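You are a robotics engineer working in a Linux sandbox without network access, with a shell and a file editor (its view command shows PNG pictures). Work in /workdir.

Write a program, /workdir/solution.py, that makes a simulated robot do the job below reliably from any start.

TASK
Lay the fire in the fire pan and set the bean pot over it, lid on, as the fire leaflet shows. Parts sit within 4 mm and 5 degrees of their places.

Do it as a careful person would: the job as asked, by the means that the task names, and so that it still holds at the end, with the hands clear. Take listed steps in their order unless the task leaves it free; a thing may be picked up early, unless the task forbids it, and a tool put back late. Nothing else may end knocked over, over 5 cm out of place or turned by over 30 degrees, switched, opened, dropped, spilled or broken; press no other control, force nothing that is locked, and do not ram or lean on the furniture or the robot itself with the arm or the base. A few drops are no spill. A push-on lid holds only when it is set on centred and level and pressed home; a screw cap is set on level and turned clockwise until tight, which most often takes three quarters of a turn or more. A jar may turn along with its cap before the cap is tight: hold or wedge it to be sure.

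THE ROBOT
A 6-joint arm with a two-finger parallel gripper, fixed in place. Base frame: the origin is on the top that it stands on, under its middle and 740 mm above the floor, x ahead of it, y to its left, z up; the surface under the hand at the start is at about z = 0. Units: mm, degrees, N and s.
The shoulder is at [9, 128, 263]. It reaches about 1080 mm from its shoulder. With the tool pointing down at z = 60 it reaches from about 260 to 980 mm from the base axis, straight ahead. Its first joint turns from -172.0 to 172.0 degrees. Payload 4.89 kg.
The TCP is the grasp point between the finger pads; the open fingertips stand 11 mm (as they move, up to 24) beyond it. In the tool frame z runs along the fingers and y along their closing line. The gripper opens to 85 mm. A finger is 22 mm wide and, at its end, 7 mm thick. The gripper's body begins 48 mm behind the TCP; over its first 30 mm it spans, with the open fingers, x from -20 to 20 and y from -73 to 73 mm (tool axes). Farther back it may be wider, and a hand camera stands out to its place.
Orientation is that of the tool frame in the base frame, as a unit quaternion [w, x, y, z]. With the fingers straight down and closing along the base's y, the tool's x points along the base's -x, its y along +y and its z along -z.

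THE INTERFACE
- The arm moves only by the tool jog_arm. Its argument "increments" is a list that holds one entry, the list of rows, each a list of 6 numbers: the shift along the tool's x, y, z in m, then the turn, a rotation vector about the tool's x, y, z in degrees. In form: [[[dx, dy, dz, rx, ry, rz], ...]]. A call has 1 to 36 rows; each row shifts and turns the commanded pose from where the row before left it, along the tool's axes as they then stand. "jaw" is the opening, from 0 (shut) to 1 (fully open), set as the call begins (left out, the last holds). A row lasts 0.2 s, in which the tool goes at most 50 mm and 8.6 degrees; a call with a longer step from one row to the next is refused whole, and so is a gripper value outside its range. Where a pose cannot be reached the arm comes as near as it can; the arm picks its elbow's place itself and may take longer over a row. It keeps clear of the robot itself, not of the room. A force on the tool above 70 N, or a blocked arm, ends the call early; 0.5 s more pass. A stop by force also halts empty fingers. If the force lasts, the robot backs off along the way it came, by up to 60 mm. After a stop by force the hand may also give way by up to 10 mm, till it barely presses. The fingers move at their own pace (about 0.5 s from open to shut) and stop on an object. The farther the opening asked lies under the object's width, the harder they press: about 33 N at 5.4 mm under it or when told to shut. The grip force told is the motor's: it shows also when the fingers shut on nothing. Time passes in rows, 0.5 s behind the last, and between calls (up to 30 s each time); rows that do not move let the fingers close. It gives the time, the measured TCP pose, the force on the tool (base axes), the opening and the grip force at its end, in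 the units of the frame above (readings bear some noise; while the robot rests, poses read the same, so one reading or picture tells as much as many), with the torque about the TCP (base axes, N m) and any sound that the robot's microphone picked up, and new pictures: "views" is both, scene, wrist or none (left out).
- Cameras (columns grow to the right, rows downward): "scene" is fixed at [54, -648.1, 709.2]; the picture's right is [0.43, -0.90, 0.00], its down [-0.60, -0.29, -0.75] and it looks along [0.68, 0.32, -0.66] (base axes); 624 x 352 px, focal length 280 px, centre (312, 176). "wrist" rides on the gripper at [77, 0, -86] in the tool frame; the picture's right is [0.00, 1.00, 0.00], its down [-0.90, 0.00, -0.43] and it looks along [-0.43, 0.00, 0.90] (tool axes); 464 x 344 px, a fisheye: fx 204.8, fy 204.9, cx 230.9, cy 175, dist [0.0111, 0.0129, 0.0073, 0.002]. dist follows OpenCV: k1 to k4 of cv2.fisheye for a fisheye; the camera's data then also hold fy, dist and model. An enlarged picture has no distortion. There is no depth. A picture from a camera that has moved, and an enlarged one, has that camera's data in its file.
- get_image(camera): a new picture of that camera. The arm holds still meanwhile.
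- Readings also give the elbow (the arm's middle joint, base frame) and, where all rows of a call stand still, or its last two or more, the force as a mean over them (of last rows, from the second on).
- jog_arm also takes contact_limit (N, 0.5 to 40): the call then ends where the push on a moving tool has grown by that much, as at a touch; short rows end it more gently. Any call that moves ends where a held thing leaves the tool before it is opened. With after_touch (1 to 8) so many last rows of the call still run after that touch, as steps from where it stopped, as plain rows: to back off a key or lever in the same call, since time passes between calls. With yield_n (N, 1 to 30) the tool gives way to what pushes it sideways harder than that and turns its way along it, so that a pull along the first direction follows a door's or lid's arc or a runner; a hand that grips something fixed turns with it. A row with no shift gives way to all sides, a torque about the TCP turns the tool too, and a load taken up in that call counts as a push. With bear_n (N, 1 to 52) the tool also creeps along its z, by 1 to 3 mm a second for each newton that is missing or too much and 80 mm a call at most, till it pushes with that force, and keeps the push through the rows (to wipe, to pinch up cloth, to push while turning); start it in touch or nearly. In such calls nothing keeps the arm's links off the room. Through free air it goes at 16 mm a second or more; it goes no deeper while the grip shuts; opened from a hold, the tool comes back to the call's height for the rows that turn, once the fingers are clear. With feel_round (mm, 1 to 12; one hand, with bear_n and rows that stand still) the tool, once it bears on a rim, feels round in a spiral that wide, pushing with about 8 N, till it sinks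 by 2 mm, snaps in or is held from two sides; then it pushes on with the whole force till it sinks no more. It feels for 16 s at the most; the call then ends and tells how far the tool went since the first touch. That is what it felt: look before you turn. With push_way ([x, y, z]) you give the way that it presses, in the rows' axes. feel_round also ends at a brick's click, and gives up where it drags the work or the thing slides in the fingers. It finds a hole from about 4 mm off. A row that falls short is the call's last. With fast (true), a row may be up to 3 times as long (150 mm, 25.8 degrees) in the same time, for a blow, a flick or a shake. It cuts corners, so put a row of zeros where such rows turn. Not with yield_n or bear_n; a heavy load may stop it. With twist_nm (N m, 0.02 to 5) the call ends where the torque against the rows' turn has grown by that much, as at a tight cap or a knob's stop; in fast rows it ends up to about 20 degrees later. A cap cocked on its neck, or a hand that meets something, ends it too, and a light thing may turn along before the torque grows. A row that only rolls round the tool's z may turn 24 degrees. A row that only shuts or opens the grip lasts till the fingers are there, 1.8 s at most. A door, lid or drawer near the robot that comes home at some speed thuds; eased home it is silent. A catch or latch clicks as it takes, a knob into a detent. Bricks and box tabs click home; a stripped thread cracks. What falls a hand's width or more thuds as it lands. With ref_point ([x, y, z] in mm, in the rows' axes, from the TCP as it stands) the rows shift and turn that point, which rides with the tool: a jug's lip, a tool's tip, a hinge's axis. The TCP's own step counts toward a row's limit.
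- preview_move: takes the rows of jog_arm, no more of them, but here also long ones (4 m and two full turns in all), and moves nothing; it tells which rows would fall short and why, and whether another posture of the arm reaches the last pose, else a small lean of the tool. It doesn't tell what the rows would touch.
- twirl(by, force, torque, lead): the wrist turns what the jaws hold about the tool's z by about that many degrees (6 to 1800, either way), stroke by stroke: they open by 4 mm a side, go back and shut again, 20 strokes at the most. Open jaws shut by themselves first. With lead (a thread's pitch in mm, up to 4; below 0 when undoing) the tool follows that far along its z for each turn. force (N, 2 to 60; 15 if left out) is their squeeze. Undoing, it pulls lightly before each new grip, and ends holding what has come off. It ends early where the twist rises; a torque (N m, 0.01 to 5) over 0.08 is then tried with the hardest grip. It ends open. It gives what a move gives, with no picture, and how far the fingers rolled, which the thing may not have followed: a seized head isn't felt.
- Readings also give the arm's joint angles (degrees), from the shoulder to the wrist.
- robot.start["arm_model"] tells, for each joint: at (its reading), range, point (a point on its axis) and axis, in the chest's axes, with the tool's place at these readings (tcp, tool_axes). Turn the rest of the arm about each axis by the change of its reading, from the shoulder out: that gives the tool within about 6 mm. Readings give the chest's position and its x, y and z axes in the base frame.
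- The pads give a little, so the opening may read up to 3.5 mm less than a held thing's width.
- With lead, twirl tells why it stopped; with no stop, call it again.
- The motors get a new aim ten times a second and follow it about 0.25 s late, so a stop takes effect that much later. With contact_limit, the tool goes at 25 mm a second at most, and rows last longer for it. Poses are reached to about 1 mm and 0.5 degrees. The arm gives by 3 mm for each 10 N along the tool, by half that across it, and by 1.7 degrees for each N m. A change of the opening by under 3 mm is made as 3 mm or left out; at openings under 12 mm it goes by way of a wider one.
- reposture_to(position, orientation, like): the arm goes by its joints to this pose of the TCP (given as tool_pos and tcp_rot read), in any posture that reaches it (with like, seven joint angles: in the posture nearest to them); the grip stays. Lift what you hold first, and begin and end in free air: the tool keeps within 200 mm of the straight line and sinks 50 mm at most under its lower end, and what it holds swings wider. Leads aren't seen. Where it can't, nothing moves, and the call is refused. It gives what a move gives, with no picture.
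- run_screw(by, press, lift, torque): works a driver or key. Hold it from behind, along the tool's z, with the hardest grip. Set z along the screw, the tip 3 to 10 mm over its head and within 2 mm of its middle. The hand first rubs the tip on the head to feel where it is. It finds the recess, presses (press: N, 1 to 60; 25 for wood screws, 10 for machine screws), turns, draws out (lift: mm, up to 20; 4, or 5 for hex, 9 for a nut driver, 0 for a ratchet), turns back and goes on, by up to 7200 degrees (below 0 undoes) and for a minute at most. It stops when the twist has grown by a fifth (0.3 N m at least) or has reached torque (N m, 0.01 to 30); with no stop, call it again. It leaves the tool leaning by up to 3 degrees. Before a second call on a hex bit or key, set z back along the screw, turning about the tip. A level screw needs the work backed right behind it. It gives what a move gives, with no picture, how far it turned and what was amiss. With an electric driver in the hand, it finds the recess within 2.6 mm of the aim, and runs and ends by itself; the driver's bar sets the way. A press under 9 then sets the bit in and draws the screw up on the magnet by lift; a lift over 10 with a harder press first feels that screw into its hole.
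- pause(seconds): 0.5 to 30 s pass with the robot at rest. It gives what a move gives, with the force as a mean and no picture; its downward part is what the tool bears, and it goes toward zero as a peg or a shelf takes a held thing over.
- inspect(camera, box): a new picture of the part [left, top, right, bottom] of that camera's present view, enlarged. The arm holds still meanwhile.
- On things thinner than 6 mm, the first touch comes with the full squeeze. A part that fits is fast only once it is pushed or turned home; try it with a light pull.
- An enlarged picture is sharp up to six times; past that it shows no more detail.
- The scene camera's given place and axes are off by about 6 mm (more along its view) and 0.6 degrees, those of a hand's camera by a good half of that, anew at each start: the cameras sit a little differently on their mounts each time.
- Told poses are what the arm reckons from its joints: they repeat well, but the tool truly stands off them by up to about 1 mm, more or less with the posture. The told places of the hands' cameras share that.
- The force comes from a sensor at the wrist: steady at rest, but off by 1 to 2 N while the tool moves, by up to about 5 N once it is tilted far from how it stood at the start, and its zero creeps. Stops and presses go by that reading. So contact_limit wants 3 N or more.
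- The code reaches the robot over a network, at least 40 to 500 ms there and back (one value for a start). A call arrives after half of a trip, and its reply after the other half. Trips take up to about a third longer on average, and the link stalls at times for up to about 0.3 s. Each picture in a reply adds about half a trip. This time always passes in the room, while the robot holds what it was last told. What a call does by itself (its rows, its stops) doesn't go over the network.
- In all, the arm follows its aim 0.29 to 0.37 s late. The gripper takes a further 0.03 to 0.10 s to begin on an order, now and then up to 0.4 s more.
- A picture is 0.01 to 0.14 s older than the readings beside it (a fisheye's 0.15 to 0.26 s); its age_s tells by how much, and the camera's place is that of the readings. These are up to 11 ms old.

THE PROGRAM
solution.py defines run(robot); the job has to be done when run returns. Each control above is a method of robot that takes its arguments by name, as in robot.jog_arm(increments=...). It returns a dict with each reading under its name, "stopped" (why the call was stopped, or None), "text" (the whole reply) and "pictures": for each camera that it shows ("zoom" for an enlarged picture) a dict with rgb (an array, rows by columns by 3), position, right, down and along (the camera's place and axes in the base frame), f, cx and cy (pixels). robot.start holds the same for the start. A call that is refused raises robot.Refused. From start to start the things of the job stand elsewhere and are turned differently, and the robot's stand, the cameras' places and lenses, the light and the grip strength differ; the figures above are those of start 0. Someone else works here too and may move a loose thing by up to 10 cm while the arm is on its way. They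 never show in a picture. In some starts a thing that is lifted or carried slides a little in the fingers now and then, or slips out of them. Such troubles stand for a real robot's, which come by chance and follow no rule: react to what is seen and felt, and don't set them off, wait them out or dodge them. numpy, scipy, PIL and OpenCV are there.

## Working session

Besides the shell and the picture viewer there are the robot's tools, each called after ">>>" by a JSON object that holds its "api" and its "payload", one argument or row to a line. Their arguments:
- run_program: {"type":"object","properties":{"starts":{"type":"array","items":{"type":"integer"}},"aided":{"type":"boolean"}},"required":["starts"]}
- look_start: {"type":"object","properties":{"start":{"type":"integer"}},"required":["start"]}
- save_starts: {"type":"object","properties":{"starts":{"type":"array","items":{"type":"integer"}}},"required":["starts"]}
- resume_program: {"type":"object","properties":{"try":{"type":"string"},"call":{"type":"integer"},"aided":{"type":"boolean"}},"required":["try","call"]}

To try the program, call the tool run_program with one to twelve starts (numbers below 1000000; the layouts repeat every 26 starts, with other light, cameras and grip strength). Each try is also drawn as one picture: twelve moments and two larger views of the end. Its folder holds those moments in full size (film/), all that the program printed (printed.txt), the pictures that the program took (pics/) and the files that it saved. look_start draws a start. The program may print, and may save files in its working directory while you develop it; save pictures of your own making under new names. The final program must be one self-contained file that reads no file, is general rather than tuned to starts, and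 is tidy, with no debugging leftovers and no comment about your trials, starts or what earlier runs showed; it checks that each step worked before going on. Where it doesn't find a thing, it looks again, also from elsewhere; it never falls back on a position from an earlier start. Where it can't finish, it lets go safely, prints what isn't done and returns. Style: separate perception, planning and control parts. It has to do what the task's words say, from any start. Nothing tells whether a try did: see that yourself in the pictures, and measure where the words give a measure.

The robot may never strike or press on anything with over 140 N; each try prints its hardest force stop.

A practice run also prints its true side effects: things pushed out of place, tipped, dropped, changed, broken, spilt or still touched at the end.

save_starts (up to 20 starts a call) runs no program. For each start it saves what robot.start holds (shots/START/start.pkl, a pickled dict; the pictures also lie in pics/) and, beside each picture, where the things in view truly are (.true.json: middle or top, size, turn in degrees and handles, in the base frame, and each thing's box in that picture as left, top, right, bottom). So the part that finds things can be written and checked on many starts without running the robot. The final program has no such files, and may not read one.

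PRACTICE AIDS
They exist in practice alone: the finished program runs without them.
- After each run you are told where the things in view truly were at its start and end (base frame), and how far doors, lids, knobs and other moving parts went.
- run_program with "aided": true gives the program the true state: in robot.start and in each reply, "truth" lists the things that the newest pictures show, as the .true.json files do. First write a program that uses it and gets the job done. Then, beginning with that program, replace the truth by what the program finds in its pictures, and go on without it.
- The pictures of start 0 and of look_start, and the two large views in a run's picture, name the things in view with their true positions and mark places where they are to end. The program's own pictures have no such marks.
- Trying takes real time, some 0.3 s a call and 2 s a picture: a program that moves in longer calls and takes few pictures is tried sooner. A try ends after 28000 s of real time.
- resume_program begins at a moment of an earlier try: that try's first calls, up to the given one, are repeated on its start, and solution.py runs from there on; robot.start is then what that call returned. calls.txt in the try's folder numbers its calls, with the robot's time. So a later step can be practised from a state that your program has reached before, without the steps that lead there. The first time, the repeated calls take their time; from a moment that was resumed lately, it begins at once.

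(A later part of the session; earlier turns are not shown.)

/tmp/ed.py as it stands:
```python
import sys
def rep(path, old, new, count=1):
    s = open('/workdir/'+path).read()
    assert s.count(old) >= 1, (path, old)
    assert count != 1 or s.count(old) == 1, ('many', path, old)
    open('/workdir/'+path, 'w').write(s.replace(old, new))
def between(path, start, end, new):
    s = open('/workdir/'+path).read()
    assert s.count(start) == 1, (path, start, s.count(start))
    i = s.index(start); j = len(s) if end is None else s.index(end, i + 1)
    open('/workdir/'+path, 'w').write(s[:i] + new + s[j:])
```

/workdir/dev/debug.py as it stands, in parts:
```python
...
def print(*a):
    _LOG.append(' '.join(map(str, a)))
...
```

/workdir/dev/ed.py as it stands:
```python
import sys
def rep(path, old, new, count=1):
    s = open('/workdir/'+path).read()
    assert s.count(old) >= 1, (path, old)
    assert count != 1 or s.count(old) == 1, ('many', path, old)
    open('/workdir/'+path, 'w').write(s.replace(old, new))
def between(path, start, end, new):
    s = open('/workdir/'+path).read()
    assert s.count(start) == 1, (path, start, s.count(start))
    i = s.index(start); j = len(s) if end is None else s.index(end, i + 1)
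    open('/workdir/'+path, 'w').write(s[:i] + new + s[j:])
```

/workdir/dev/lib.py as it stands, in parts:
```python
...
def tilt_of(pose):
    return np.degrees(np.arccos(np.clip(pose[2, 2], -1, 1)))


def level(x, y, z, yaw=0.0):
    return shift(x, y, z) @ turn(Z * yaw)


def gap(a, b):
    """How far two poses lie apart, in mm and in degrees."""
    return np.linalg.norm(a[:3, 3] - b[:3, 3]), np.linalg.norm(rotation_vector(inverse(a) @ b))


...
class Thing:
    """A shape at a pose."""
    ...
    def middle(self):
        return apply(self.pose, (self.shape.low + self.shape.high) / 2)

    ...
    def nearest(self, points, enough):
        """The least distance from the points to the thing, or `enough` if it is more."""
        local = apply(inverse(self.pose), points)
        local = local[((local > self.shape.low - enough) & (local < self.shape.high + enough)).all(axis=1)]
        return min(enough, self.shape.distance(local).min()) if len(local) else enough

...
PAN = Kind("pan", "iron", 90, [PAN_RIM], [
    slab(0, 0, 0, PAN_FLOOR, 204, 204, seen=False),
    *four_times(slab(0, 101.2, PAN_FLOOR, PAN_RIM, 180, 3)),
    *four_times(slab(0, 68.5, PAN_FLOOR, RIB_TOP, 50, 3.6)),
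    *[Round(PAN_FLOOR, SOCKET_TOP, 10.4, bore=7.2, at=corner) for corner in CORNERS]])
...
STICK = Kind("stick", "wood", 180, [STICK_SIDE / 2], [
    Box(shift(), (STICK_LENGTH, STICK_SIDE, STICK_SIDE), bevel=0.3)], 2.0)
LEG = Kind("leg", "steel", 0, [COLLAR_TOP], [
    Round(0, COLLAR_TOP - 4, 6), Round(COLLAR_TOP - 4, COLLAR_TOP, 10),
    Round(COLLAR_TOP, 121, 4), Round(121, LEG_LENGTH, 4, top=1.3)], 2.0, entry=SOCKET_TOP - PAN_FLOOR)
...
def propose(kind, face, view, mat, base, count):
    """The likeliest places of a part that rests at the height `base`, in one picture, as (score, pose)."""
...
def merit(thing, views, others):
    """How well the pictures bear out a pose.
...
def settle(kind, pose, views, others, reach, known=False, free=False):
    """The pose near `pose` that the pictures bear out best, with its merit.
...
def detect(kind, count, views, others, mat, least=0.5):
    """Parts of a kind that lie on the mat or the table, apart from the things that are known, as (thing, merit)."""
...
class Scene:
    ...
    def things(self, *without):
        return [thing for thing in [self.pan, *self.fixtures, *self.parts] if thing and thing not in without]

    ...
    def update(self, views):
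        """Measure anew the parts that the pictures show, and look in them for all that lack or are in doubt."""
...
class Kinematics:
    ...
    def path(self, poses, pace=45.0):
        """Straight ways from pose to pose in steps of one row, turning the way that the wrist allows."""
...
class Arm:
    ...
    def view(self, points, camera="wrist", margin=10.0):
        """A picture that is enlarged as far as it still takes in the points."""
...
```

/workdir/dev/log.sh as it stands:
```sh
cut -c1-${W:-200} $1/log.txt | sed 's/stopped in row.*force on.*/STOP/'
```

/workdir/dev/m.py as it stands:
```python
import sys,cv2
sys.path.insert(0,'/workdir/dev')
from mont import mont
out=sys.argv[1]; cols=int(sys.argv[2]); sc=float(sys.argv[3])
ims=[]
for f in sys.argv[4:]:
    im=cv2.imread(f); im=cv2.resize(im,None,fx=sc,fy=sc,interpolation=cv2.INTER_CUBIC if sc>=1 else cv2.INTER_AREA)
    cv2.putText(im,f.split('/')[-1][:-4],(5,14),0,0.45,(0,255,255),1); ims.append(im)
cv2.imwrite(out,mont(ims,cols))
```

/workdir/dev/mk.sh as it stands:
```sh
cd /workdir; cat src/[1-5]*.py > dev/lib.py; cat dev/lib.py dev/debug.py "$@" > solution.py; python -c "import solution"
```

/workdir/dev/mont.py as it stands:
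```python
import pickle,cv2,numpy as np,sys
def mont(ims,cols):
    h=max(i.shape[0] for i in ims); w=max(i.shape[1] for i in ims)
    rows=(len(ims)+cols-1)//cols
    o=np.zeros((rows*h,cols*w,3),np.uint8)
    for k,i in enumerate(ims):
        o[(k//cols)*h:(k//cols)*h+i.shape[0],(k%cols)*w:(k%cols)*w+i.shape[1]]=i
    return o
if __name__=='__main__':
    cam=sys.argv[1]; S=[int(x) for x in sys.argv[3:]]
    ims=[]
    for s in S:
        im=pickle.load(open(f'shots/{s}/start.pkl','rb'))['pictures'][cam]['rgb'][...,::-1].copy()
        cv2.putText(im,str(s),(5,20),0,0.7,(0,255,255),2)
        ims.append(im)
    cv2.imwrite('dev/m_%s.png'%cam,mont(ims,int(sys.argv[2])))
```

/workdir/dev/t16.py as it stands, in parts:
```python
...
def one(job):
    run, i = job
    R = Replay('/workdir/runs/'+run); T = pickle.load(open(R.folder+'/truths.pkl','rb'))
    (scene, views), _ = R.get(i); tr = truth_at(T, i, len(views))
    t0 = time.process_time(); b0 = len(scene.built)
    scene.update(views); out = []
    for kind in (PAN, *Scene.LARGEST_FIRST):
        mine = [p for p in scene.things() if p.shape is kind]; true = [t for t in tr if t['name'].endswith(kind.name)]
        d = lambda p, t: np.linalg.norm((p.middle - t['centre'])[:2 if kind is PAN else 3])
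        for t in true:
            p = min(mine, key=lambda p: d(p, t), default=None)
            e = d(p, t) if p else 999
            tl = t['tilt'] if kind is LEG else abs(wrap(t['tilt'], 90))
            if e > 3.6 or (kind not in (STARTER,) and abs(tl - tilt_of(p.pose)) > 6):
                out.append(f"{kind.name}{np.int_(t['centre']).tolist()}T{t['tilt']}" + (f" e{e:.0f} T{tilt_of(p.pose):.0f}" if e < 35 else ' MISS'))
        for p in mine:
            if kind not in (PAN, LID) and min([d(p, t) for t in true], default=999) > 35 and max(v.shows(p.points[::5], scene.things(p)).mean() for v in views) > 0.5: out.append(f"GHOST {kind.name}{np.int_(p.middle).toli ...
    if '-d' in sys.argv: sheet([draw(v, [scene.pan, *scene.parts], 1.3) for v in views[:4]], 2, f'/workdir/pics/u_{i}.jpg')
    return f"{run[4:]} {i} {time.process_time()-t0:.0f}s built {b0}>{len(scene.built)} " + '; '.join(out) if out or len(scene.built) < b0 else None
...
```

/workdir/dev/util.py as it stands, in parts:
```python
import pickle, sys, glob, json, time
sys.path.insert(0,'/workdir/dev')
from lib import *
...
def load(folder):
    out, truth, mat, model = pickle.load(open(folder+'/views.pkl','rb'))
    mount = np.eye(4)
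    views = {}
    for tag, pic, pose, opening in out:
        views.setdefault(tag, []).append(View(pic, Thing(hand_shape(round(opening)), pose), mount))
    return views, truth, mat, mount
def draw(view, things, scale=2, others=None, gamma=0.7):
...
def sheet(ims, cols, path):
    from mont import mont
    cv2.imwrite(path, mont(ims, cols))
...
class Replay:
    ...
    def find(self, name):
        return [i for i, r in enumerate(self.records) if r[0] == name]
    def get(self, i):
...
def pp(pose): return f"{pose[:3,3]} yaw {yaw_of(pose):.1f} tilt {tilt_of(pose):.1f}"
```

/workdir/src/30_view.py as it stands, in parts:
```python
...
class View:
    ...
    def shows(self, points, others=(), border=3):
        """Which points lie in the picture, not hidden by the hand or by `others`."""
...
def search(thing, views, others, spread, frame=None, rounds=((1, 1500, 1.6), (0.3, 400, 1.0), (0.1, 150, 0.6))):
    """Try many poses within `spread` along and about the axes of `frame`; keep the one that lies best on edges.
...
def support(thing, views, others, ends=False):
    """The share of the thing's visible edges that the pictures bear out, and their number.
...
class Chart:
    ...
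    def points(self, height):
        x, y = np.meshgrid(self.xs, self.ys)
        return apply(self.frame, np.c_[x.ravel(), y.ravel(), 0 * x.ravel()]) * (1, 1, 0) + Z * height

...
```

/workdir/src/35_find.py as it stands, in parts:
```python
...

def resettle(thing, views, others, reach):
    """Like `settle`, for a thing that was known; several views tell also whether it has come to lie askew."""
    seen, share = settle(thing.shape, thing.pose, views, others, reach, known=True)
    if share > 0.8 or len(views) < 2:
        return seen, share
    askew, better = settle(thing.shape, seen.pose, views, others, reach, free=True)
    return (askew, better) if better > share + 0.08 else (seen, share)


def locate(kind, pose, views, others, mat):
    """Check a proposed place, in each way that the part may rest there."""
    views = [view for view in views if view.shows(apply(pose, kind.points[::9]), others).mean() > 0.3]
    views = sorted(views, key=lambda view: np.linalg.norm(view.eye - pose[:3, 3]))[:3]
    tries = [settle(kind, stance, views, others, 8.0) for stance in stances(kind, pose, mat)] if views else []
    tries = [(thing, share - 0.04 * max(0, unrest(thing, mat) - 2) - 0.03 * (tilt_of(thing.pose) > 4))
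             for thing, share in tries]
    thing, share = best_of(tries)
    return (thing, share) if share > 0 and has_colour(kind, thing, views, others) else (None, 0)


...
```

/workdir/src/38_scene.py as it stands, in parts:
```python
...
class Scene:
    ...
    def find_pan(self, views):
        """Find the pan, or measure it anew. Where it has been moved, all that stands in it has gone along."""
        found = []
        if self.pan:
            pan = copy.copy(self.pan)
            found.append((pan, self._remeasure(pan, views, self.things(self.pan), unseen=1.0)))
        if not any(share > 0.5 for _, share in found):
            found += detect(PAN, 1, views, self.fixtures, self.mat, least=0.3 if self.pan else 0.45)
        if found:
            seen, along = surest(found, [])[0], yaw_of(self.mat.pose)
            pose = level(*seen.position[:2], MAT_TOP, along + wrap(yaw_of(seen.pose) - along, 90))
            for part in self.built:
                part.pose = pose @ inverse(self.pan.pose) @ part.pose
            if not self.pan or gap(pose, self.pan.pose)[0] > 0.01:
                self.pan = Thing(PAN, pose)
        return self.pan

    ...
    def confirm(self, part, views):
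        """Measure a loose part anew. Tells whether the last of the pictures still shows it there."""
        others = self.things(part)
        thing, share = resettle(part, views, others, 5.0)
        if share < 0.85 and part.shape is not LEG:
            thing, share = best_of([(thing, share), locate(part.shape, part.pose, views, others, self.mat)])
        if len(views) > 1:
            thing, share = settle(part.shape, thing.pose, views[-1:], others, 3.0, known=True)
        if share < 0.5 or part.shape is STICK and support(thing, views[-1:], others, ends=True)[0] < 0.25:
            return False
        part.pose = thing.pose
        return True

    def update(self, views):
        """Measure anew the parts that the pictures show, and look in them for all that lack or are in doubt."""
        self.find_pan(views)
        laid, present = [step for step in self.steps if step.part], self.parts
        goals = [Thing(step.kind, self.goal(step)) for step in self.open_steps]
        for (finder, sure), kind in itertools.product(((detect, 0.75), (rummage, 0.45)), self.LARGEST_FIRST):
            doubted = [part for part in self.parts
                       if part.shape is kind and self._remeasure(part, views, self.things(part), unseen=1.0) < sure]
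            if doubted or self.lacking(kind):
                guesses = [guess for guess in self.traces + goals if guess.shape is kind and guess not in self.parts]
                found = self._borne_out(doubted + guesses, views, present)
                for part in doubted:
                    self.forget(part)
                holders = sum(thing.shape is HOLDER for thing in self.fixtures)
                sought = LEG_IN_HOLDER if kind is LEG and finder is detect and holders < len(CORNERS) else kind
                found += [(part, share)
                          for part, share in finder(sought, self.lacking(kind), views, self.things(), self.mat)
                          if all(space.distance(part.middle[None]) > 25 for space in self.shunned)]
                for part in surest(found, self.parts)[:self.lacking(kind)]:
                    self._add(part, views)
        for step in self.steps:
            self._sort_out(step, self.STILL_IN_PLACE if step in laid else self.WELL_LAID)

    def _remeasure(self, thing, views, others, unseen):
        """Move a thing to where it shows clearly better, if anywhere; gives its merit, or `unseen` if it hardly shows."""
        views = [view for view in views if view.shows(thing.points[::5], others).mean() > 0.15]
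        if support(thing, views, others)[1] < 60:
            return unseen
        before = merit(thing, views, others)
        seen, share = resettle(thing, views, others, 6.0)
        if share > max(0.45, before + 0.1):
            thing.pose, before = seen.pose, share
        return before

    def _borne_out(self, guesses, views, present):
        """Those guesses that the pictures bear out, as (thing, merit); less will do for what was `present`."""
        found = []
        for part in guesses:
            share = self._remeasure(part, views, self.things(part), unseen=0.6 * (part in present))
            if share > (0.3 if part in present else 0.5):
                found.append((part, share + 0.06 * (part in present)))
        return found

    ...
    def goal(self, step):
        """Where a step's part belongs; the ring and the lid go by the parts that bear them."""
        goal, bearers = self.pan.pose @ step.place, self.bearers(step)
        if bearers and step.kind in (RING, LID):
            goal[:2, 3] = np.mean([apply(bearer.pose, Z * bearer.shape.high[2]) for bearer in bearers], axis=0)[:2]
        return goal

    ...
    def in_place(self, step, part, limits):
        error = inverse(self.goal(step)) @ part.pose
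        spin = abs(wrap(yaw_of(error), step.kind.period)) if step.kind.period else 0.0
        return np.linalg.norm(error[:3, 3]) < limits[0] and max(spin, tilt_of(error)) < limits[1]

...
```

```bash
cd /workdir; cat dev/t16.py | head -40; cat > dev/t21.py <<'EOF'
"""merits of laid parts in studies, against the truth"""
from util import *
rows = []
for run in sys.argv[2:]:
    R = Replay('/workdir/runs/'+run); T = pickle.load(open(R.folder+'/truths.pkl','rb'))
    idx = R.find('update')
    for i in idx[::1 + len(idx) // 14]:
        try: (scene, views), _ = R.get(i)
        except Exception as e: print(run, 'unreadable', e); break
        truth = [t for n, ts in T if n == i for t in ts]
        for step in scene.steps:
            part = step.part
            if not part: continue
            c = [t for t in truth if t['name'].endswith(part.shape.name)]
            err = min((np.linalg.norm(np.subtract(t['centre'], part.middle)) for t in c), default=-1)
            others = scene.things(part)
            vs = [v for v in views if v.shows(part.points[::5], others).mean() > 0.15]
            n = support(part, vs, others)[1]
            if n < 60: rows.append((run, i, part.shape.name, step.tier, len(scene.built), err, n, *[np.nan]*6)); continue
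            before = merit(part, vs, others)
            a, sa = settle(part.shape, part.pose, vs, others, 6.0, known=True)
            b, sb = settle(part.shape, a.pose, vs, others, 6.0, free=True)
            rows.append((run, i, part.shape.name, step.tier, len(scene.built), err, n, before, sa, gap(a.pose, part.pose)[0], sb, np.linalg.norm(b.middle - part.middle), tilt_of(b.pose)))
pickle.dump(rows, open(sys.argv[1], 'wb'))
EOF
cd dev; export OMP_NUM_THREADS=1 OPENBLAS_NUM_THREADS=1; (time python3 t21.py /tmp/r1.pkl 028_start{15,18,19,22,17} 026_start0 &  python3 t21.py /tmp/r2.pkl 028_start{20,24,25} 026_start{16,3} ; wait)
```

```text
"""replay updates against the truth: t16.py run [indices]"""
from util import *
from multiprocessing import Pool
def truth_at(T, i, n):
    seen = []
    for k, tr in [t for t in T if t[0] <= i][-n:]:
        for t in tr:
            if 'centre' in t and not any(u['name'] == t['name'] and np.linalg.norm(np.subtract(u['centre'], t['centre'])) < 3 for u in seen): seen.append(t)
    return seen
def one(job):
    run, i = job
    R = Replay('/workdir/runs/'+run); T = pickle.load(open(R.folder+'/truths.pkl','rb'))
    (scene, views), _ = R.get(i); tr = truth_at(T, i, len(views))
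    t0 = time.process_time(); b0 = len(scene.built)
    scene.update(views); out = []
    for kind in (PAN, *Scene.LARGEST_FIRST):
        mine = [p for p in scene.things() if p.shape is kind]; true = [t for t in tr if t['name'].endswith(kind.name)]
        d = lambda p, t: np.linalg.norm((p.middle - t['centre'])[:2 if kind is PAN else 3])
        for t in true:
            p = min(mine, key=lambda p: d(p, t), default=None)
            e = d(p, t) if p else 999
            tl = t['tilt'] if kind is LEG else abs(wrap(t['tilt'], 90))
            if e > 3.6 or (kind not in (STARTER,) and abs(tl - tilt_of(p.pose)) > 6):
                out.append(f"{kind.name}{np.int_(t['centre']).tolist()}T{t['tilt']}" + (f" e{e:.0f} T{tilt_of(p.pose):.0f}" if e < 35 else ' MISS'))
        for p in mine:
            if kind not in (PAN, LID) and min([d(p, t) for t in true], default=999) > 35 and max(v.shows(p.points[::5], scene.things(p)).mean() for v in views) > 0.5: out.append(f"GHOST {kind.name}{np.int_(p.middle).tolist()}")
    if '-d' in sys.argv: sheet([draw(v, [scene.pan, *scene.parts], 1.3) for v in views[:4]], 2, f'/workdir/pics/u_{i}.jpg')
    return f"{run[4:]} {i} {time.process_time()-t0:.0f}s built {b0}>{len(scene.built)} " + '; '.join(out) if out or len(scene.built) < b0 else None
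if __name__ == '__main__':
    cv2.setNumThreads(1)
    jobs = []
    for a in sys.argv[1:]:
        if a.startswith('-'): continue
        run, *idx = a.split(':')
        jobs += [(run, i) for i in (map(int, idx) if idx else Replay('/workdir/runs/'+run).find('update'))]
    import os
    with Pool(os.cpu_count()) as p: res = p.map(one, jobs, 1)
    last = None
    for r in filter(None, res):
        key = r.split(' ', 3)[3]
real	1m56.645s
user	1m54.679s
sys	0m0.864s
```

```bash
cd /workdir; python3 - <<'EOF'
import pickle, numpy as np
rows = pickle.load(open('/tmp/r1.pkl','rb')) + pickle.load(open('/tmp/r2.pkl','rb'))
print(len(rows))
for kind in ('grate','starter','stick','leg','ring','pot','lid'):
    r = [x for x in rows if x[2]==kind and 0 <= x[5] < 3]
    a = np.array([x[6:] for x in r], float)
    if not len(a): continue
    ok = ~np.isnan(a[:,1]); b = a[ok]
    if not len(b): continue
    print(kind, len(a), 'seen', ok.sum(), 'before pct', np.percentile(b[:,1],[0,2,10,50]).round(2), 'level gain max', np.percentile(b[:,2]-b[:,1],[90,98,100]).round(2), 'askew gain', np.percentile(b[:,4]-b[:,1],[90,98,100]).round(2))
print('big gains or low:')
for x in rows:
    if not np.isnan(x[7]) and (x[7] < 0.35 or max(x[8],x[10]) > x[7]+0.13 and max(x[9],x[11]) > 2.0 or x[5] > 3.3):
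        print(x[0][4:], x[1], x[2], 'tier',x[3], 'built',x[4], 'err %.1f n %d before %.2f | %.2f d%.1f | %.2f d%.1f T%.0f' % x[5:])
EOF
```

```text
816
grate 67 seen 62 before pct [0.59 0.62 0.67 0.73] level gain max [0.02 0.04 0.23] askew gain [0.03 0.09 0.25]
starter 71 seen 44 before pct [0.55 0.59 0.61 0.77] level gain max [0.07 0.1  0.11] askew gain [0.08 0.11 0.12]
stick 446 seen 365 before pct [0.43 0.51 0.61 0.72] level gain max [0.07 0.11 0.23] askew gain [0.08 0.14 0.25]
leg 151 seen 134 before pct [0.33 0.37 0.44 0.64] level gain max [0.05 0.1  0.14] askew gain [0.11 0.16 0.23]
ring 22 seen 21 before pct [0.73 0.73 0.74 0.82] level gain max [0.08 0.13 0.14] askew gain [0.09 0.13 0.14]
pot 18 seen 18 before pct [0.57 0.57 0.61 0.67] level gain max [0.07 0.09 0.1 ] askew gain [0.07 0.12 0.14]
big gains or low:
start18 671 lid tier 9 built 17 err -1.0 n 793 before 0.65 | 0.93 d0.1 | 0.94 d2.0 T0
start19 299 stick tier 3 built 12 err 0.7 n 260 before 0.67 | 0.79 d1.6 | 0.81 d3.7 T4
start19 411 leg tier 6 built 17 err 0.4 n 225 before 0.37 | 0.46 d0.8 | 0.54 d3.3 T0
start19 411 lid tier 9 built 17 err -1.0 n 794 before 0.66 | 0.91 d0.3 | 0.92 d2.0 T0
start20 271 stick tier 2 built 16 err 1.4 n 60 before 0.48 | 0.60 d0.9 | 0.67 d3.3 T13
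start20 271 lid tier 9 built 16 err -1.0 n 795 before 0.66 | 0.90 d0.1 | 0.92 d2.1 T0
start24 402 leg tier 6 built 17 err 2.6 n 237 before 0.52 | 0.57 d0.9 | 0.66 d4.1 T0
start24 603 leg tier 6 built 15 err 4.5 n 274 before 0.43 | 0.67 d3.7 | 0.70 d4.4 T2
start24 666 leg tier 6 built 15 err 3.4 n 295 before 0.75 | 0.74 d0.1 | 0.74 d0.1 T0
start24 710 leg tier 6 built 17 err 3.4 n 270 before 0.70 | 0.71 d0.2 | 0.70 d0.4 T0
start24 721 leg tier 6 built 17 err 3.4 n 269 before 0.71 | 0.71 d0.2 | 0.71 d0.5 T1
start25 33 grate tier 0 built 1 err 1.9 n 376 before 0.62 | 0.84 d2.4 | 0.87 d2.5 T0
start25 60 grate tier 0 built 2 err 3.6 n 1461 before 0.83 | 0.85 d1.3 | 0.85 d1.8 T0
start25 101 grate tier 0 built 4 err 3.6 n 849 before 0.76 | 0.77 d0.6 | 0.77 d2.1 T1
start25 101 stick tier 2 built 4 err 1.6 n 378 before 0.60 | 0.81 d2.1 | 0.86 d2.2 T3
start25 112 grate tier 0 built 4 err 3.6 n 1040 before 0.69 | 0.72 d0.9 | 0.71 d1.1 T1
start25 112 stick tier 2 built 4 err 3.6 n 538 before 0.72 | 0.75 d0.9 | 0.77 d1.1 T2
start25 312 grate tier 0 built 17 err 3.6 n 384 before 0.69 | 0.74 d0.6 | 0.75 d1.0 T3
start25 312 stick tier 2 built 17 err 3.7 n 61 before 0.58 | 0.66 d0.9 | 0.50 d1.8 T14
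start25 312 leg tier 6 built 17 err 1.9 n 237 before 0.39 | 0.48 d1.2 | 0.63 d3.9 T2
start25 312 lid tier 9 built 17 err -1.0 n 794 before 0.63 | 0.90 d0.8 | 0.92 d2.3 T1
start25 407 grate tier 0 built 17 err 3.6 n 384 before 0.70 | 0.75 d0.9 | 0.76 d0.9 T2
start25 407 stick tier 2 built 17 err 3.7 n 61 before 0.65 | 0.68 d0.8 | 0.50 d2.6 T14
start25 407 leg tier 6 built 17 err 1.7 n 227 before 0.33 | 0.34 d0.6 | 0.39 d4.6 T2
start25 407 leg tier 6 built 17 err 2.1 n 245 before 0.43 | 0.48 d0.6 | 0.58 d3.4 T2
start25 407 lid tier 9 built 17 err -1.0 n 794 before 0.64 | 0.89 d0.4 | 0.91 d2.1 T1
start25 511 grate tier 0 built 17 err 3.6 n 385 before 0.72 | 0.76 d0.8 | 0.76 d0.6 T2
start25 511 stick tier 2 built 17 err 3.7 n 61 before 0.69 | 0.72 d1.0 | 0.75 d1.8 T1
start25 511 leg tier 6 built 17 err 1.7 n 239 before 0.33 | 0.34 d1.2 | 0.42 d4.6 T5
start25 511 leg tier 6 built 17 err 1.8 n 240 before 0.38 | 0.43 d1.1 | 0.53 d3.8 T0
start25 511 lid tier 9 built 17 err -1.0 n 794 before 0.64 | 0.90 d0.1 | 0.92 d2.3 T0
start25 548 grate tier 0 built 12 err 3.6 n 439 before 0.67 | 0.67 d0.8 | 0.67 d0.8 T1
start25 548 stick tier 2 built 12 err 3.7 n 230 before 0.55 | 0.55 d0.7 | 0.63 d0.8 T2
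start25 658 grate tier 0 built 17 err 3.6 n 386 before 0.70 | 0.76 d0.9 | 0.75 d0.9 T2
start25 658 leg tier 6 built 17 err 1.4 n 253 before 0.41 | 0.55 d1.2 | 0.59 d2.6 T3
start25 658 lid tier 9 built 17 err -1.0 n 794 before 0.65 | 0.90 d0.1 | 0.92 d2.1 T0
start16 74 grate tier 0 built 1 err 14.0 n 1506 before 0.19 | 0.66 d5.0 | 0.68 d5.0 T0
start16 384 stick tier 5 built 13 err 1.7 n 63 before 0.58 | 0.81 d2.0 | 0.81 d3.2 T1
```

```bash
cd /workdir; grep -h "SCORE" runs/028_start*/log.txt | cut -c1-260; grep -n "calibrate\|LAID\|TROUBLE" runs/028_start25/log.txt | head -24 | cut -c1-170
```

```text
SCORE gra 0.5/0 sta 1.4/0 sti 0.0/0 sti 1.0/0 sti 1.0/0 sti 1.0/0 sti 1.0/0 sti 1.0/0 sti 1.0/0 sti 0.0/0 leg 1.0/-0 leg 0.1/-0 leg 1.0/0 leg 1.0/0 rin 1.0/0 pot 2.2/-1 lid ?
SCORE gra 1.1/0 sta 1.0/0 sti 1.0/0 sti 2.2/0 sti 1.4/0 sti 1.0/0 sti 1.0/0 sti 2.0/0 sti 0.0/0 sti ? leg ? leg ? leg ? leg ? rin ? pot ? lid ?
SCORE gra 1.1/0 sta ? sti 1.0/0 sti 1.4/0 sti ? sti ? sti ? sti ? sti ? sti ? leg 1.0/-0 leg ? leg 0.1/-0 leg 0.1/0 rin ? pot ? lid ?
SCORE gra 0.5/0 sta 1.0/0 sti 1.0/0 sti 0.0/0 sti 0.0/0 sti 1.0/0 sti 1.0/0 sti 0.0/0 sti 2.0/0 sti 0.0/0 leg 0.1/-0 leg 0.1/-0 leg 0.9/0 leg 1.0/0 rin 0.0/0 pot 2.2/-3 lid 2.3/0
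SCORE gra 0.5/0 sta 1.0/0 sti 0.0/0 sti 2.2/0 sti 1.4/0 sti 1.0/0 sti 1.4/0 sti 1.0/0 sti 0.0/0 sti 0.0/0 leg 0.1/-0 leg 1.0/-0 leg 0.1/-0 leg 1.0/-0 rin 1.0/0 pot 1.4/-1 lid ?
SCORE gra 0.5/0 sta 1.0/0 sti 0.0/0 sti 0.0/0 sti 0.0/0 sti 0.0/0 sti 1.0/0 sti 0.0/0 sti 0.0/0 sti 1.0/0 leg 1.0/-0 leg 0.1/0 leg 0.1/-0 leg 0.1/0 rin 1.0/0 pot 1.0/1 lid ?
SCORE gra 0.5/0 sta 0.0/0 sti 1.4/0 sti 1.0/0 sti 1.0/0 sti 1.4/0 sti 2.2/0 sti 2.0/0 sti 1.4/0 sti 1.0/-1 leg 1.0/-0 leg 0.1/-0 leg 1.0/-0 leg 0.1/-0 rin 2.0/0 pot 2.2/1 lid ?
SCORE gra 1.1/0 sta 1.0/0 sti 2.0/0 sti 1.0/0 sti 0.0/0 sti 2.2/0 sti 1.0/0 sti 1.0/0 sti 2.0/0 sti 1.0/0 leg 0.1/-0 leg 0.1/0 leg 0.1/-0 leg 1.0/0 rin 1.0/0 pot 0.0/0 lid ?
1:  calibrate 7 [594.46 114.83  11.99] yaw 0.1 tilt 0.0 [0.04 0.7  0.49] [-0.4  -0.32 -0.3 ]
18:  [7] LAID grate True share 0.88 off [ 0.19 -0.54] yaw 0.3 | est-true [-1.35  1.29 -0.51] 0.3 T0
22:TROUBLE the fire starter - it is no longer where it was t=99.4
39:  [20] LAID starter True share 0.95 off [-0.16 -0.14] yaw 0.1 | est-true [ 0.29  1.69 -0.01] 0.2 T0
47:TROUBLE a stick of layer 1 - it slipped out of the fingers t=174.3
64:  [34] LAID stick True share 0.83 off [ 1.15 -0.28] yaw 0.3 | est-true [-0.45  1.55 -0.  ] 0.4 T0
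80:  [41] LAID stick True share 0.85 off [0.73 0.44] yaw 0.7 | est-true [-0.76  2.28 -0.01] -0.2 T0
88:TROUBLE a stick of layer 2 - it slipped out of the fingers t=284.0
96:TROUBLE a stick of layer 2 - the pan or a part in it has been moved t=335.9
113:  [62] LAID stick True share 0.89 off [0.58 0.51] yaw 0.1 | est-true [-0.06  2.35 -0.01] 0.2 T0
129:  [69] LAID stick True share 0.75 off [ 0.75 -0.09] yaw -0.3 | est-true [-0.46  0.64 -0.01] -0.2 T0
145:  [76] LAID stick True share 0.89 off [-0.84 -0.01] yaw 0.2 | est-true [-0.66  1.84 -0.01] 0.3 T0
161:  [83] LAID stick True share 0.92 off [ 0.14 -1.37] yaw 0.3 | est-true [-0.75  2.19 -0.  ] 0.3 T0
177:  [90] LAID stick True share 0.88 off [-1.22 -0.05] yaw -0.2 | est-true [-0.61  2.1  -0.01] -0.1 T0
185:TROUBLE a stick of layer 4 - it slipped out of the fingers t=554.0
202:  [104] LAID stick True share 0.89 off [-0.72  0.26] yaw 0.1 | est-true [-0.3   1.49 -0.01] 0.1 T0
218:  [111] LAID leg True share 0.93 off [ 0.56 -0.13] yaw 0.0 | est-true [0.03 1.86 0.01] 0.0 T0
234:  [118] LAID leg True share 0.93 off [0.46 0.13] yaw 0.0 | est-true [-0.06  1.85 -0.01] -0.0 T0
250:  [125] LAID leg True share 0.91 off [ 0.45 -0.05] yaw 0.0 | est-true [-0.01  2.04 -0.01] 0.0 T0
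266:  [132] LAID leg True share 0.94 off [0.41 0.4 ] yaw -0.0 | est-true [ 0.13  2.08 -0.03] 0.0 T0
282:  [139] LAID ring True share 0.94 off [ 0.26 -0.32] yaw -0.1 | est-true [-0.3   1.5  -0.01] -0.0 T0
298:  [146] LAID pot True share 0.94 off [-0.11  1.05] yaw -0.6 | est-true [-0.67  0.87 -0.01] -1.5 T0
314:  [153] LAID lid True share 0.91 off [0.82 2.24] yaw -0.0
362:  [174] LAID leg True share 0.93 off [0.05 0.39] yaw 0.0 | est-true [-0.48  2.06 -0.01] 0.0 T0
```

```bash
cd /workdir; cat > /tmp/e.py <<'EOF'
import sys; sys.path.insert(0,'/workdir/dev')
from ed import *
S='src/38_scene.py'
rep(S, "found.append((pan, self._remeasure(pan, views, self.things(self.pan), unseen=1.0)))", "found.append((pan, remeasure(pan, views, self.things(self.pan), gain=0.15)))")
rep(S, '''        laid, present = [step for step in self.steps if step.part], self.parts
        goals = [Thing(step.kind, self.goal(step)) for step in self.open_steps]
''', '''        laid, present = [step for step in self.steps if step.part], self.parts
        goals = [Thing(step.kind, self.goal(step)) for step in self.open_steps]
        for step in reversed(laid):
            if not self._stays(step, views):
                self.loose.append(step.part)
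                step.part = None
''')
rep(S, '''            doubted = [part for part in self.parts
                       if part.shape is kind and self._remeasure(part, views, self.things(part), unseen=1.0) < sure]
''', '''            doubted = [part for part in self.loose
                       if part.shape is kind and remeasure(part, views, self.things(part), askew=True) < sure]
''')
between(S, '    def _remeasure(', '    def _borne_out(', '''    def _stays(self, step, views):
        """Measure a laid part anew; tells whether it is still in its place. A covered one shows less clearly."""
        part = step.part
        covered = any(other.middle[2] > part.middle[2] + 5 and other.nearest(part.points, 30.0) < 30
                      for other in self.built if other.shape is not LEG)
        share = remeasure(part, views, self.things(part), gain=0.2 if covered else 0.1)
        least = 0.22 if covered or part.shape is LEG else 0.56
        return share > least and self.in_place(step, part, self.STILL_IN_PLACE)

''')
rep(S, "share = self._remeasure(part, views, self.things(part), unseen=0.6 * (part in present))", "share = remeasure(part, views, self.things(part), askew=True, unseen=0.6 * (part in present))")
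rep('src/35_find.py', '''def locate(kind''', '''def remeasure(thing, views, others, gain=0.1, askew=False, unseen=1.0):
    """Move a thing to where its merit is higher by `gain`, if anywhere; gives its merit, or `unseen` if it's hidden."""
    views = [view for view in views if view.shows(thing.points[::5], others).mean() > 0.15]
    if support(thing, views, others)[1] < 60:
        return unseen
    before = merit(thing, views, others)
    seen, share = resettle(thing, views, others, 6.0, askew)
    if share > max(0.45, before + gain):
        thing.pose, before = seen.pose, share
    return before


def locate(kind''')
rep('src/35_find.py', '''def resettle(thing, views, others, reach):
    """Like `settle`, for a thing that was known; several views tell also whether it has come to lie askew."""
    seen, share = settle(thing.shape, thing.pose, views, others, reach, known=True)
    if share > 0.8 or len(views) < 2:
        return seen, share
    askew, better = settle(thing.shape, seen.pose, views, others, reach, free=True)
    return (askew, better) if better > share + 0.08 else (seen, share)
''', '''def resettle(thing, views, others, reach, askew):
    """Like `settle`, for a thing that was known; several views can tell also whether it has come to lie `askew`."""
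    seen, share = settle(thing.shape, thing.pose, views, others, reach, known=True)
    if share > 0.8 or len(views) < 2 or not askew:
        return seen, share
    tipped, better = settle(thing.shape, seen.pose, views, others, reach, free=True)
    return (tipped, better) if better > share + 0.1 else (seen, share)
''')
rep(S, "resettle(part, views, others, 5.0)", "resettle(part, views, others, 5.0, askew=True)")
EOF
python3 /tmp/e.py; sh dev/mk.sh; grep -n "TROUBLE" runs/028_start17/log.txt | head -3; W=230 sh dev/log.sh runs/028_start17 | sed -n '150,185p'
```

```text
155:TROUBLE a stick of layer 4 - there is no clear way for the hand t=355.1
157:TROUBLE a stick of layer 4 - the arm stopped on its way t=360.6
159:TROUBLE a stick of layer 4 - the arm stopped on its way t=363.9
NOTE route refused by preview
NOTE route refused by preview
NOTE route refused by preview
NOTE route refused by preview
NOTE route refused by preview
TROUBLE a stick of layer 4 - there is no clear way for the hand t=355.1
    jog 4 False t=360.6 at [189.9 160.3 327. ] err [  32.26 -139.35   20.53] w=85.0 F=[-0.1, 0.0, -0.5] REPLY out of reach, approached as far as the arm can: row 1 (row 1: the arm would meet the robot's body; short by 16.0 mm and 
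TROUBLE a stick of layer 4 - the arm stopped on its way t=360.6
    jog 4 False t=363.9 at [188.7 161.2 327.5] err [  31.06 -138.45   21.03] w=85.0 F=[-0.8, 0.1, -0.6] REPLY out of reach, approached as far as the arm can: row 1 (row 1: the arm would meet the robot's body; short by 15.0 mm and 
TROUBLE a stick of layer 4 - the arm stopped on its way t=363.9
    jog 4 False t=367.2 at [188.8 160.1 326.9] err [  31.16 -139.55   20.43] w=85.0 F=[-1.4, -0.6, -0.2] REPLY out of reach, approached as far as the arm can: row 1 (row 1: the arm would meet the robot's body; short by 16.0 mm and
TROUBLE a stick of layer 4 - the arm stopped on its way t=367.2
    jog 4 False t=370.6 at [188.6 162.8 326.9] err [  30.96 -136.85   20.43] w=85.0 F=[0.0, -1.0, -0.2] REPLY out of reach, approached as far as the arm can: row 1 (row 1: the arm would meet the robot's body; short by 13.0 mm and 
TROUBLE a stick of layer 4 - the arm stopped on its way t=370.6
    jog 4 False t=374.0 at [188.7 160.7 327.2] err [  31.06 -138.95   20.73] w=85.0 F=[-0.3, -0.4, -0.8] REPLY out of reach, approached as far as the arm can: row 1 (row 1: the arm would meet the robot's body; short by 15.0 mm and
TROUBLE a stick of layer 4 - the arm stopped on its way t=374.0
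    jog 4 False t=377.3 at [189.2 160.7 327.3] err [  31.56 -138.95   20.83] w=85.0 F=[-0.6, -0.6, -0.4] REPLY out of reach, approached as far as the arm can: row 1 (row 1: the arm would meet the robot's body; short by 16.0 mm and
TROUBLE a stick of layer 4 - the arm stopped on its way t=377.3
    jog 4 False t=380.8 at [188.4 162.1 326.9] err [  30.76 -137.55   20.43] w=85.0 F=[-0.2, -0.8, -0.4] REPLY out of reach, approached as far as the arm can: row 1 (row 1: the arm would meet the robot's body; short by 13.0 mm and
TROUBLE a stick of layer 4 - the arm stopped on its way t=380.8
    jog 4 False t=384.1 at [188.3 161.2 326.8] err [  30.66 -138.45   20.33] w=85.0 F=[-0.4, -0.4, -0.8] REPLY out of reach, approached as far as the arm can: row 1 (row 1: the arm would meet the robot's body; short by 15.0 mm and
TROUBLE a stick of layer 4 - the arm stopped on its way t=384.1
    touch 2 False t=385.1 at [188.3 161.1 333.1] err [  0.   -0.1 -53.7] w=85.0 F=[-0.3, -0.4, -0.5] REPLY out of reach, approached as far as the arm can: row 1 (row 1: the arm would meet the robot's body; short by 24.0 mm and 0.0
Stopped: the arm stopped on its way. Not done: a stick of layer 4, a leg, a leg, a leg, a leg, the pot ring, the bean pot, the lid.
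SCORE gra 1.1/0 sta 1.0/0 sti 1.0/0 sti 2.2/0 sti 1.4/0 sti 1.0/0 sti 1.0/0 sti 2.0/0 sti 0.0/0 sti ? leg ? leg ? leg ? leg ? rin ? pot ? lid ?
```

```bash
cd /workdir; W=260 sh dev/log.sh runs/028_start17 | sed -n '1,2p;138,151p'; tail -22 runs/028_start17/calls.txt | cut -c1-250 | head -12; ls runs/028_start17/film; python3 dev/m.py /tmp/a.jpg 2 1.0 $(ls runs/028_start17/film/* | tail -2)
```

```text
  calibrate 7 [595.01 112.53  11.94] yaw 0.1 tilt 0.0 [ 2.63  1.86 -3.7 ] [-0.08  0.07 -0.08]
  [] update 5 cpu=26 built 0 lacking 0: grate [800, 143, 18]; ring [280, 122, 25]; pot [951, 132, 40]; lid [309, -84, 30]; stick [745, -57, 21]; stick [595, -89, 21] T2; stick [595, -40, 21]; stick [804, 24, 21]; stick [776, -108, 21]; stick [947, -40, 21]; st
  inhand stick share 0.79 shift [-0.97 -0.   -0.38] rot [-0.02 -0.22 -0.15] world [635.91 113.26 114.9 ] yaw 90.6 tilt 0.1 | est-true [-0.09  0.26  0.9 ] 0.6 T0
  [61] drift [0. 0.]
    touch 3 True t=340.1 at [635.2 115.8 118.1] err [ 0.58  1.16 -0.89] w=18.0 F=[0.0, -0.4, 0.3]
  inhand stick share 0.80 shift [-0.04  0.28  0.15] rot [-0.08 -0.1  -0.  ] world [635.42 112.59  98.26] yaw 90.1 tilt 0.2 | est-true [ 0.42 -0.41  0.26] 0.1 T0
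  [62] drift [0. 0.]
    touch 1 True t=342.6 at [636.2 116.2 113.9] err [ 1.51  1.22 -0.26] w=18.0 F=[-0.5, 0.1, -0.2]
    touch 7 False t=344.3 at [635.5 116.2 110.5] err [1.74 1.2  6.42] w=18.0 F=[-0.1, -0.5, 0.5]
  proud 0.5
  [63] LAID stick True share 0.90 off [-0.29  0.48] yaw -0.0 | est-true [ 0.49 -0.11  0.  ] 0.1 T0
== stick t=348.2 cpu=47: [115.03 162.03  20.92] yaw 3.5 tilt 22.3 grip at [21.58  0.   21.1 ] lean 34 open 24 joints [314.23 151.61  32.14]
  [64] confirm stick True [114.37 158.19  21.  ] yaw 0.8 tilt 0.0 sup [0.51] | est-true [-441.63   44.19  -33.  ] -89.2 T0
NOTE route refused by preview
NOTE route refused by preview
NOTE route refused by preview
284 369.4 s pause
285 369.6 s inspect
286 370.6 s jog_arm
287 371.6 s jog_arm
288 372.8 s pause
289 372.9 s inspect
290 374.0 s jog_arm
291 375.0 s jog_arm
292 376.1 s pause
293 376.2 s inspect
294 377.3 s jog_arm
295 378.5 s jog_arm
00_0s.png
01_25s.png
02_59s.png
03_83s.png
04_104s.png
05_136s.png
06_160s.png
07_200s.png
08_235s.png
09_295s.png
10_346s.png
11_386s.png
```

View /tmp/a.jpg

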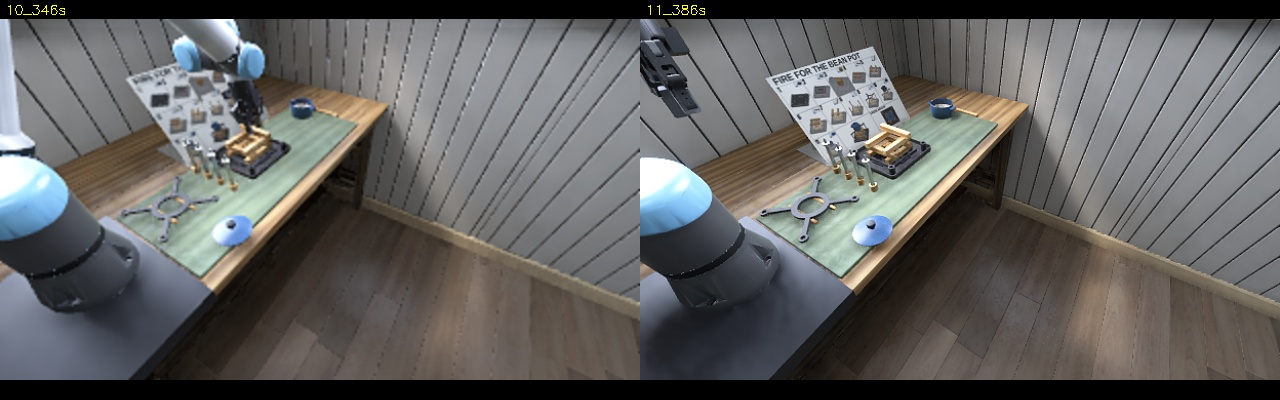

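```bash
cd /workdir; sed -n 2p runs/028_start17/log.txt | cut -c150-700; grep -n "update" runs/028_start17/log.txt | cut -c1-60; cat > /tmp/v.py <<'EOF'
import sys; sys.path.insert(0,'/workdir/dev')
from util import *
R = Replay('/workdir/runs/028_start17'); idx = R.find('update')
(scene, views), _ = R.get(idx[0])
scene.update(views)
print([(p.shape.name, p.middle.round(), round(merit(p, views, scene.things(p)),2)) for p in scene.loose if p.shape is STICK])
print(pp(scene.mat.pose))
ims=[draw(v,[scene.pan,*scene.parts],1.2) for v in (views[0],views[3])]
ims.append(cv2.resize(cv2.imread('/workdir/runs/028_start17/'+[f for f in __import__('os').listdir('/workdir/runs/028_start17') if f.startswith('d064')][0]), ims[0].shape[1::-1]))
sheet(ims,3,'/tmp/a.jpg')
T = pickle.load(open(R.folder+'/truths.pkl','rb'))
print({(t['name'], *t['centre'], t['yaw'], t.get('tilt')) for n, ts in T[:6] for t in ts if 'stick' in t['name']})
EOF
python3 /tmp/v.py; grep -n "pos\|jog" runs/028_start17/calls.txt | sed -n 1,3p
```

```text
k [595, -89, 21] T2; stick [595, -40, 21]; stick [804, 24, 21]; stick [776, -108, 21]; stick [947, -40, 21]; stick [1006, -103, 22] T2; stick [115, 162, 21] T22; starter [433, -18, 27]; leg [430, 143, 76]; leg [430, 88, 76]; leg [430, 33, 76]; leg [430, 198, 76]
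2:  [] update 5 cpu=26 built 0 lacking 0: grate [800, 143, 1
[('stick', array([745., -57.,  21.]), np.float64(0.89)), ('stick', array([595., -89.,  21.]), np.float64(0.84)), ('stick', array([595., -40.,  21.]), np.float64(0.85)), ('stick', array([804.,  24.,  21.]), np.float64(0.83)), ('stick', array([ 776., -108.,   21.]), np.float64(0.82)), ('stick', array([947., -40.,  21.]), np.float64(0.8)), ('stick', array([1006., -103.,   22.]), np.float64(0.76)), ('stick', array([115., 162.,  21.]), np.float64(0.76))]
[595.36  55.56   0.06] yaw 0.1 tilt 0.0
{('kindling stick', 947.0, -39.0, 21.0, 0.0, 0), ('kindling stick', 775.0, -107.0, 21.0, 7.0, 0), ('kindling stick', 745.0, -56.0, 21.0, 6.0, 0), ('kindling stick', 804.0, 25.0, 21.0, -148.0, 0), ('kindling stick', 1027.0, 59.0, 9.0, 90.0, 0), ('kindling stick', 595.0, -88.0, 21.0, 0.0, 0), ('kindling stick', 595.0, -39.0, 21.0, 0.0, 0), ('kindling stick', 1006.0, -103.0, 21.0, -12.0, 0)}
1:1 3.1 s jog_arm
4:4 6.2 s jog_arm
7:7 9.3 s jog_arm
```

View /tmp/a.jpg

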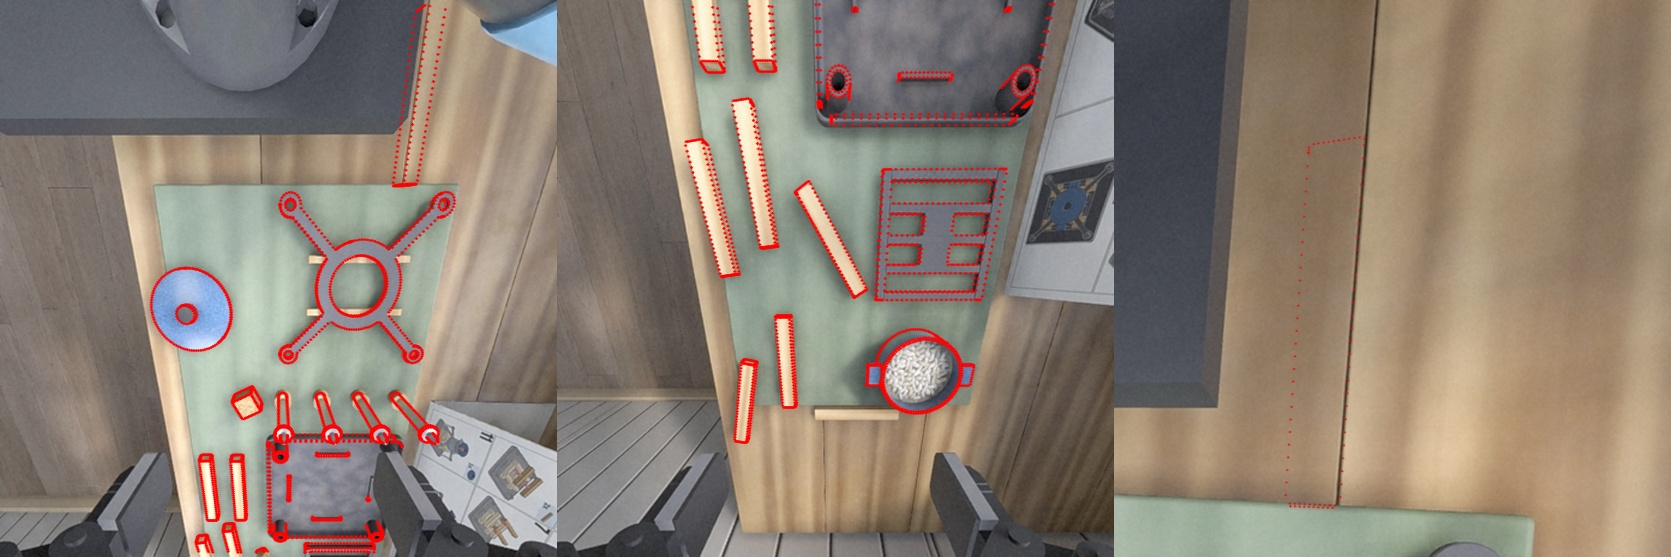

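```bash
cd /workdir; cat > /tmp/v.py <<'EOF'
import sys; sys.path.insert(0,'/workdir/dev')
from util import *
import re
R = Replay('/workdir/runs/028_start17'); idx = R.find('update')
(scene, views), _ = R.get(idx[0])
true = level(1027,59,9,90)
print(locate(STICK, true, views, [], scene.mat)[1], [round(support(Thing(STICK,true),[v],[])[0],2) for v in views])
props = sorted([p for v in views for p in propose(STICK, 9, v, scene.mat, 12, 30)], key=lambda p:-p[0])
print([(i, round(float(s),2), p[:2,3].round()) for i,(s,p) in enumerate(props) if np.linalg.norm(p[:2,3]-true[:2,3])<25], len(props), props[40][0])
f = detect(STICK, 8, views, [scene.pan or Thing(PAN, level(595,112.5,12))], scene.mat)
print([(t.middle.round(), round(s,2)) for t,s in f])
d = {}
for f in glob.glob('/workdir/runs/02[1-8]_*/log.txt'):
    for l in open(f):
        m = re.search(r'confirm (\w+) (\w+) .* sup \[(.*?)\] \| est-true \[(.*?)\]', l)
        if m:
            e = np.linalg.norm(np.array(m[4].split(), float)); s = float(m[3].split(',')[-1])
            d.setdefault((m[1], m[2], e < 6), []).append(s)
for k, v in sorted(d.items()): print(k, len(v), np.sort(v)[:6], np.median(v))
EOF
python3 /tmp/v.py
```

```text
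0.3828926151738892 [np.float64(0.0), np.float64(0.0), np.float64(0.39), np.float64(0.75), np.float64(0.23)]
[(16, 0.94, array([1020.,   55.]))] 150 0.71792656
[(array([804.,  24.,  21.]), np.float64(0.84)), (array([ 776., -108.,   21.]), np.float64(0.83)), (array([595., -89.,  21.]), np.float64(0.86)), (array([745., -57.,  21.]), np.float64(0.9)), (array([1006., -103.,   22.]), np.float64(0.77)), (array([595., -40.,  21.]), np.float64(0.84)), (array([947., -40.,  21.]), np.float64(0.81)), (array([114., 174.,  19.]), np.float64(0.64))]
('grate', 'False', np.False_) 1 [-0.05] -0.05
('grate', 'True', np.False_) 16 [0.55 0.55 0.56 0.57 0.57 0.58] 0.595
('grate', 'True', np.True_) 43 [0.9  0.91 0.92 0.92 0.92 0.92] 0.95
('leg', 'True', np.False_) 2 [0.67 0.88] 0.775
('leg', 'True', np.True_) 214 [0.7  0.73 0.73 0.74 0.74 0.75] 0.91
('pot', 'False', np.False_) 1 [-0.06] -0.06
('pot', 'True', np.True_) 79 [0.8  0.83 0.83 0.84 0.84 0.84] 0.89
('ring', 'False', np.True_) 1 [0.48] 0.48
('ring', 'True', np.True_) 108 [0.48 0.49 0.51 0.52 0.77 0.86] 0.92
('starter', 'False', np.False_) 1 [-0.06] -0.06
('starter', 'True', np.True_) 49 [0.86 0.88 0.9  0.92 0.92 0.92] 0.94
('stick', 'False', np.False_) 3 [-0.    0.17  0.35] 0.17
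('stick', 'True', np.False_) 2 [0.51 0.64] 0.575
('stick', 'True', np.True_) 409 [0.78 0.79 0.83 0.83 0.83 0.84] 0.94
```

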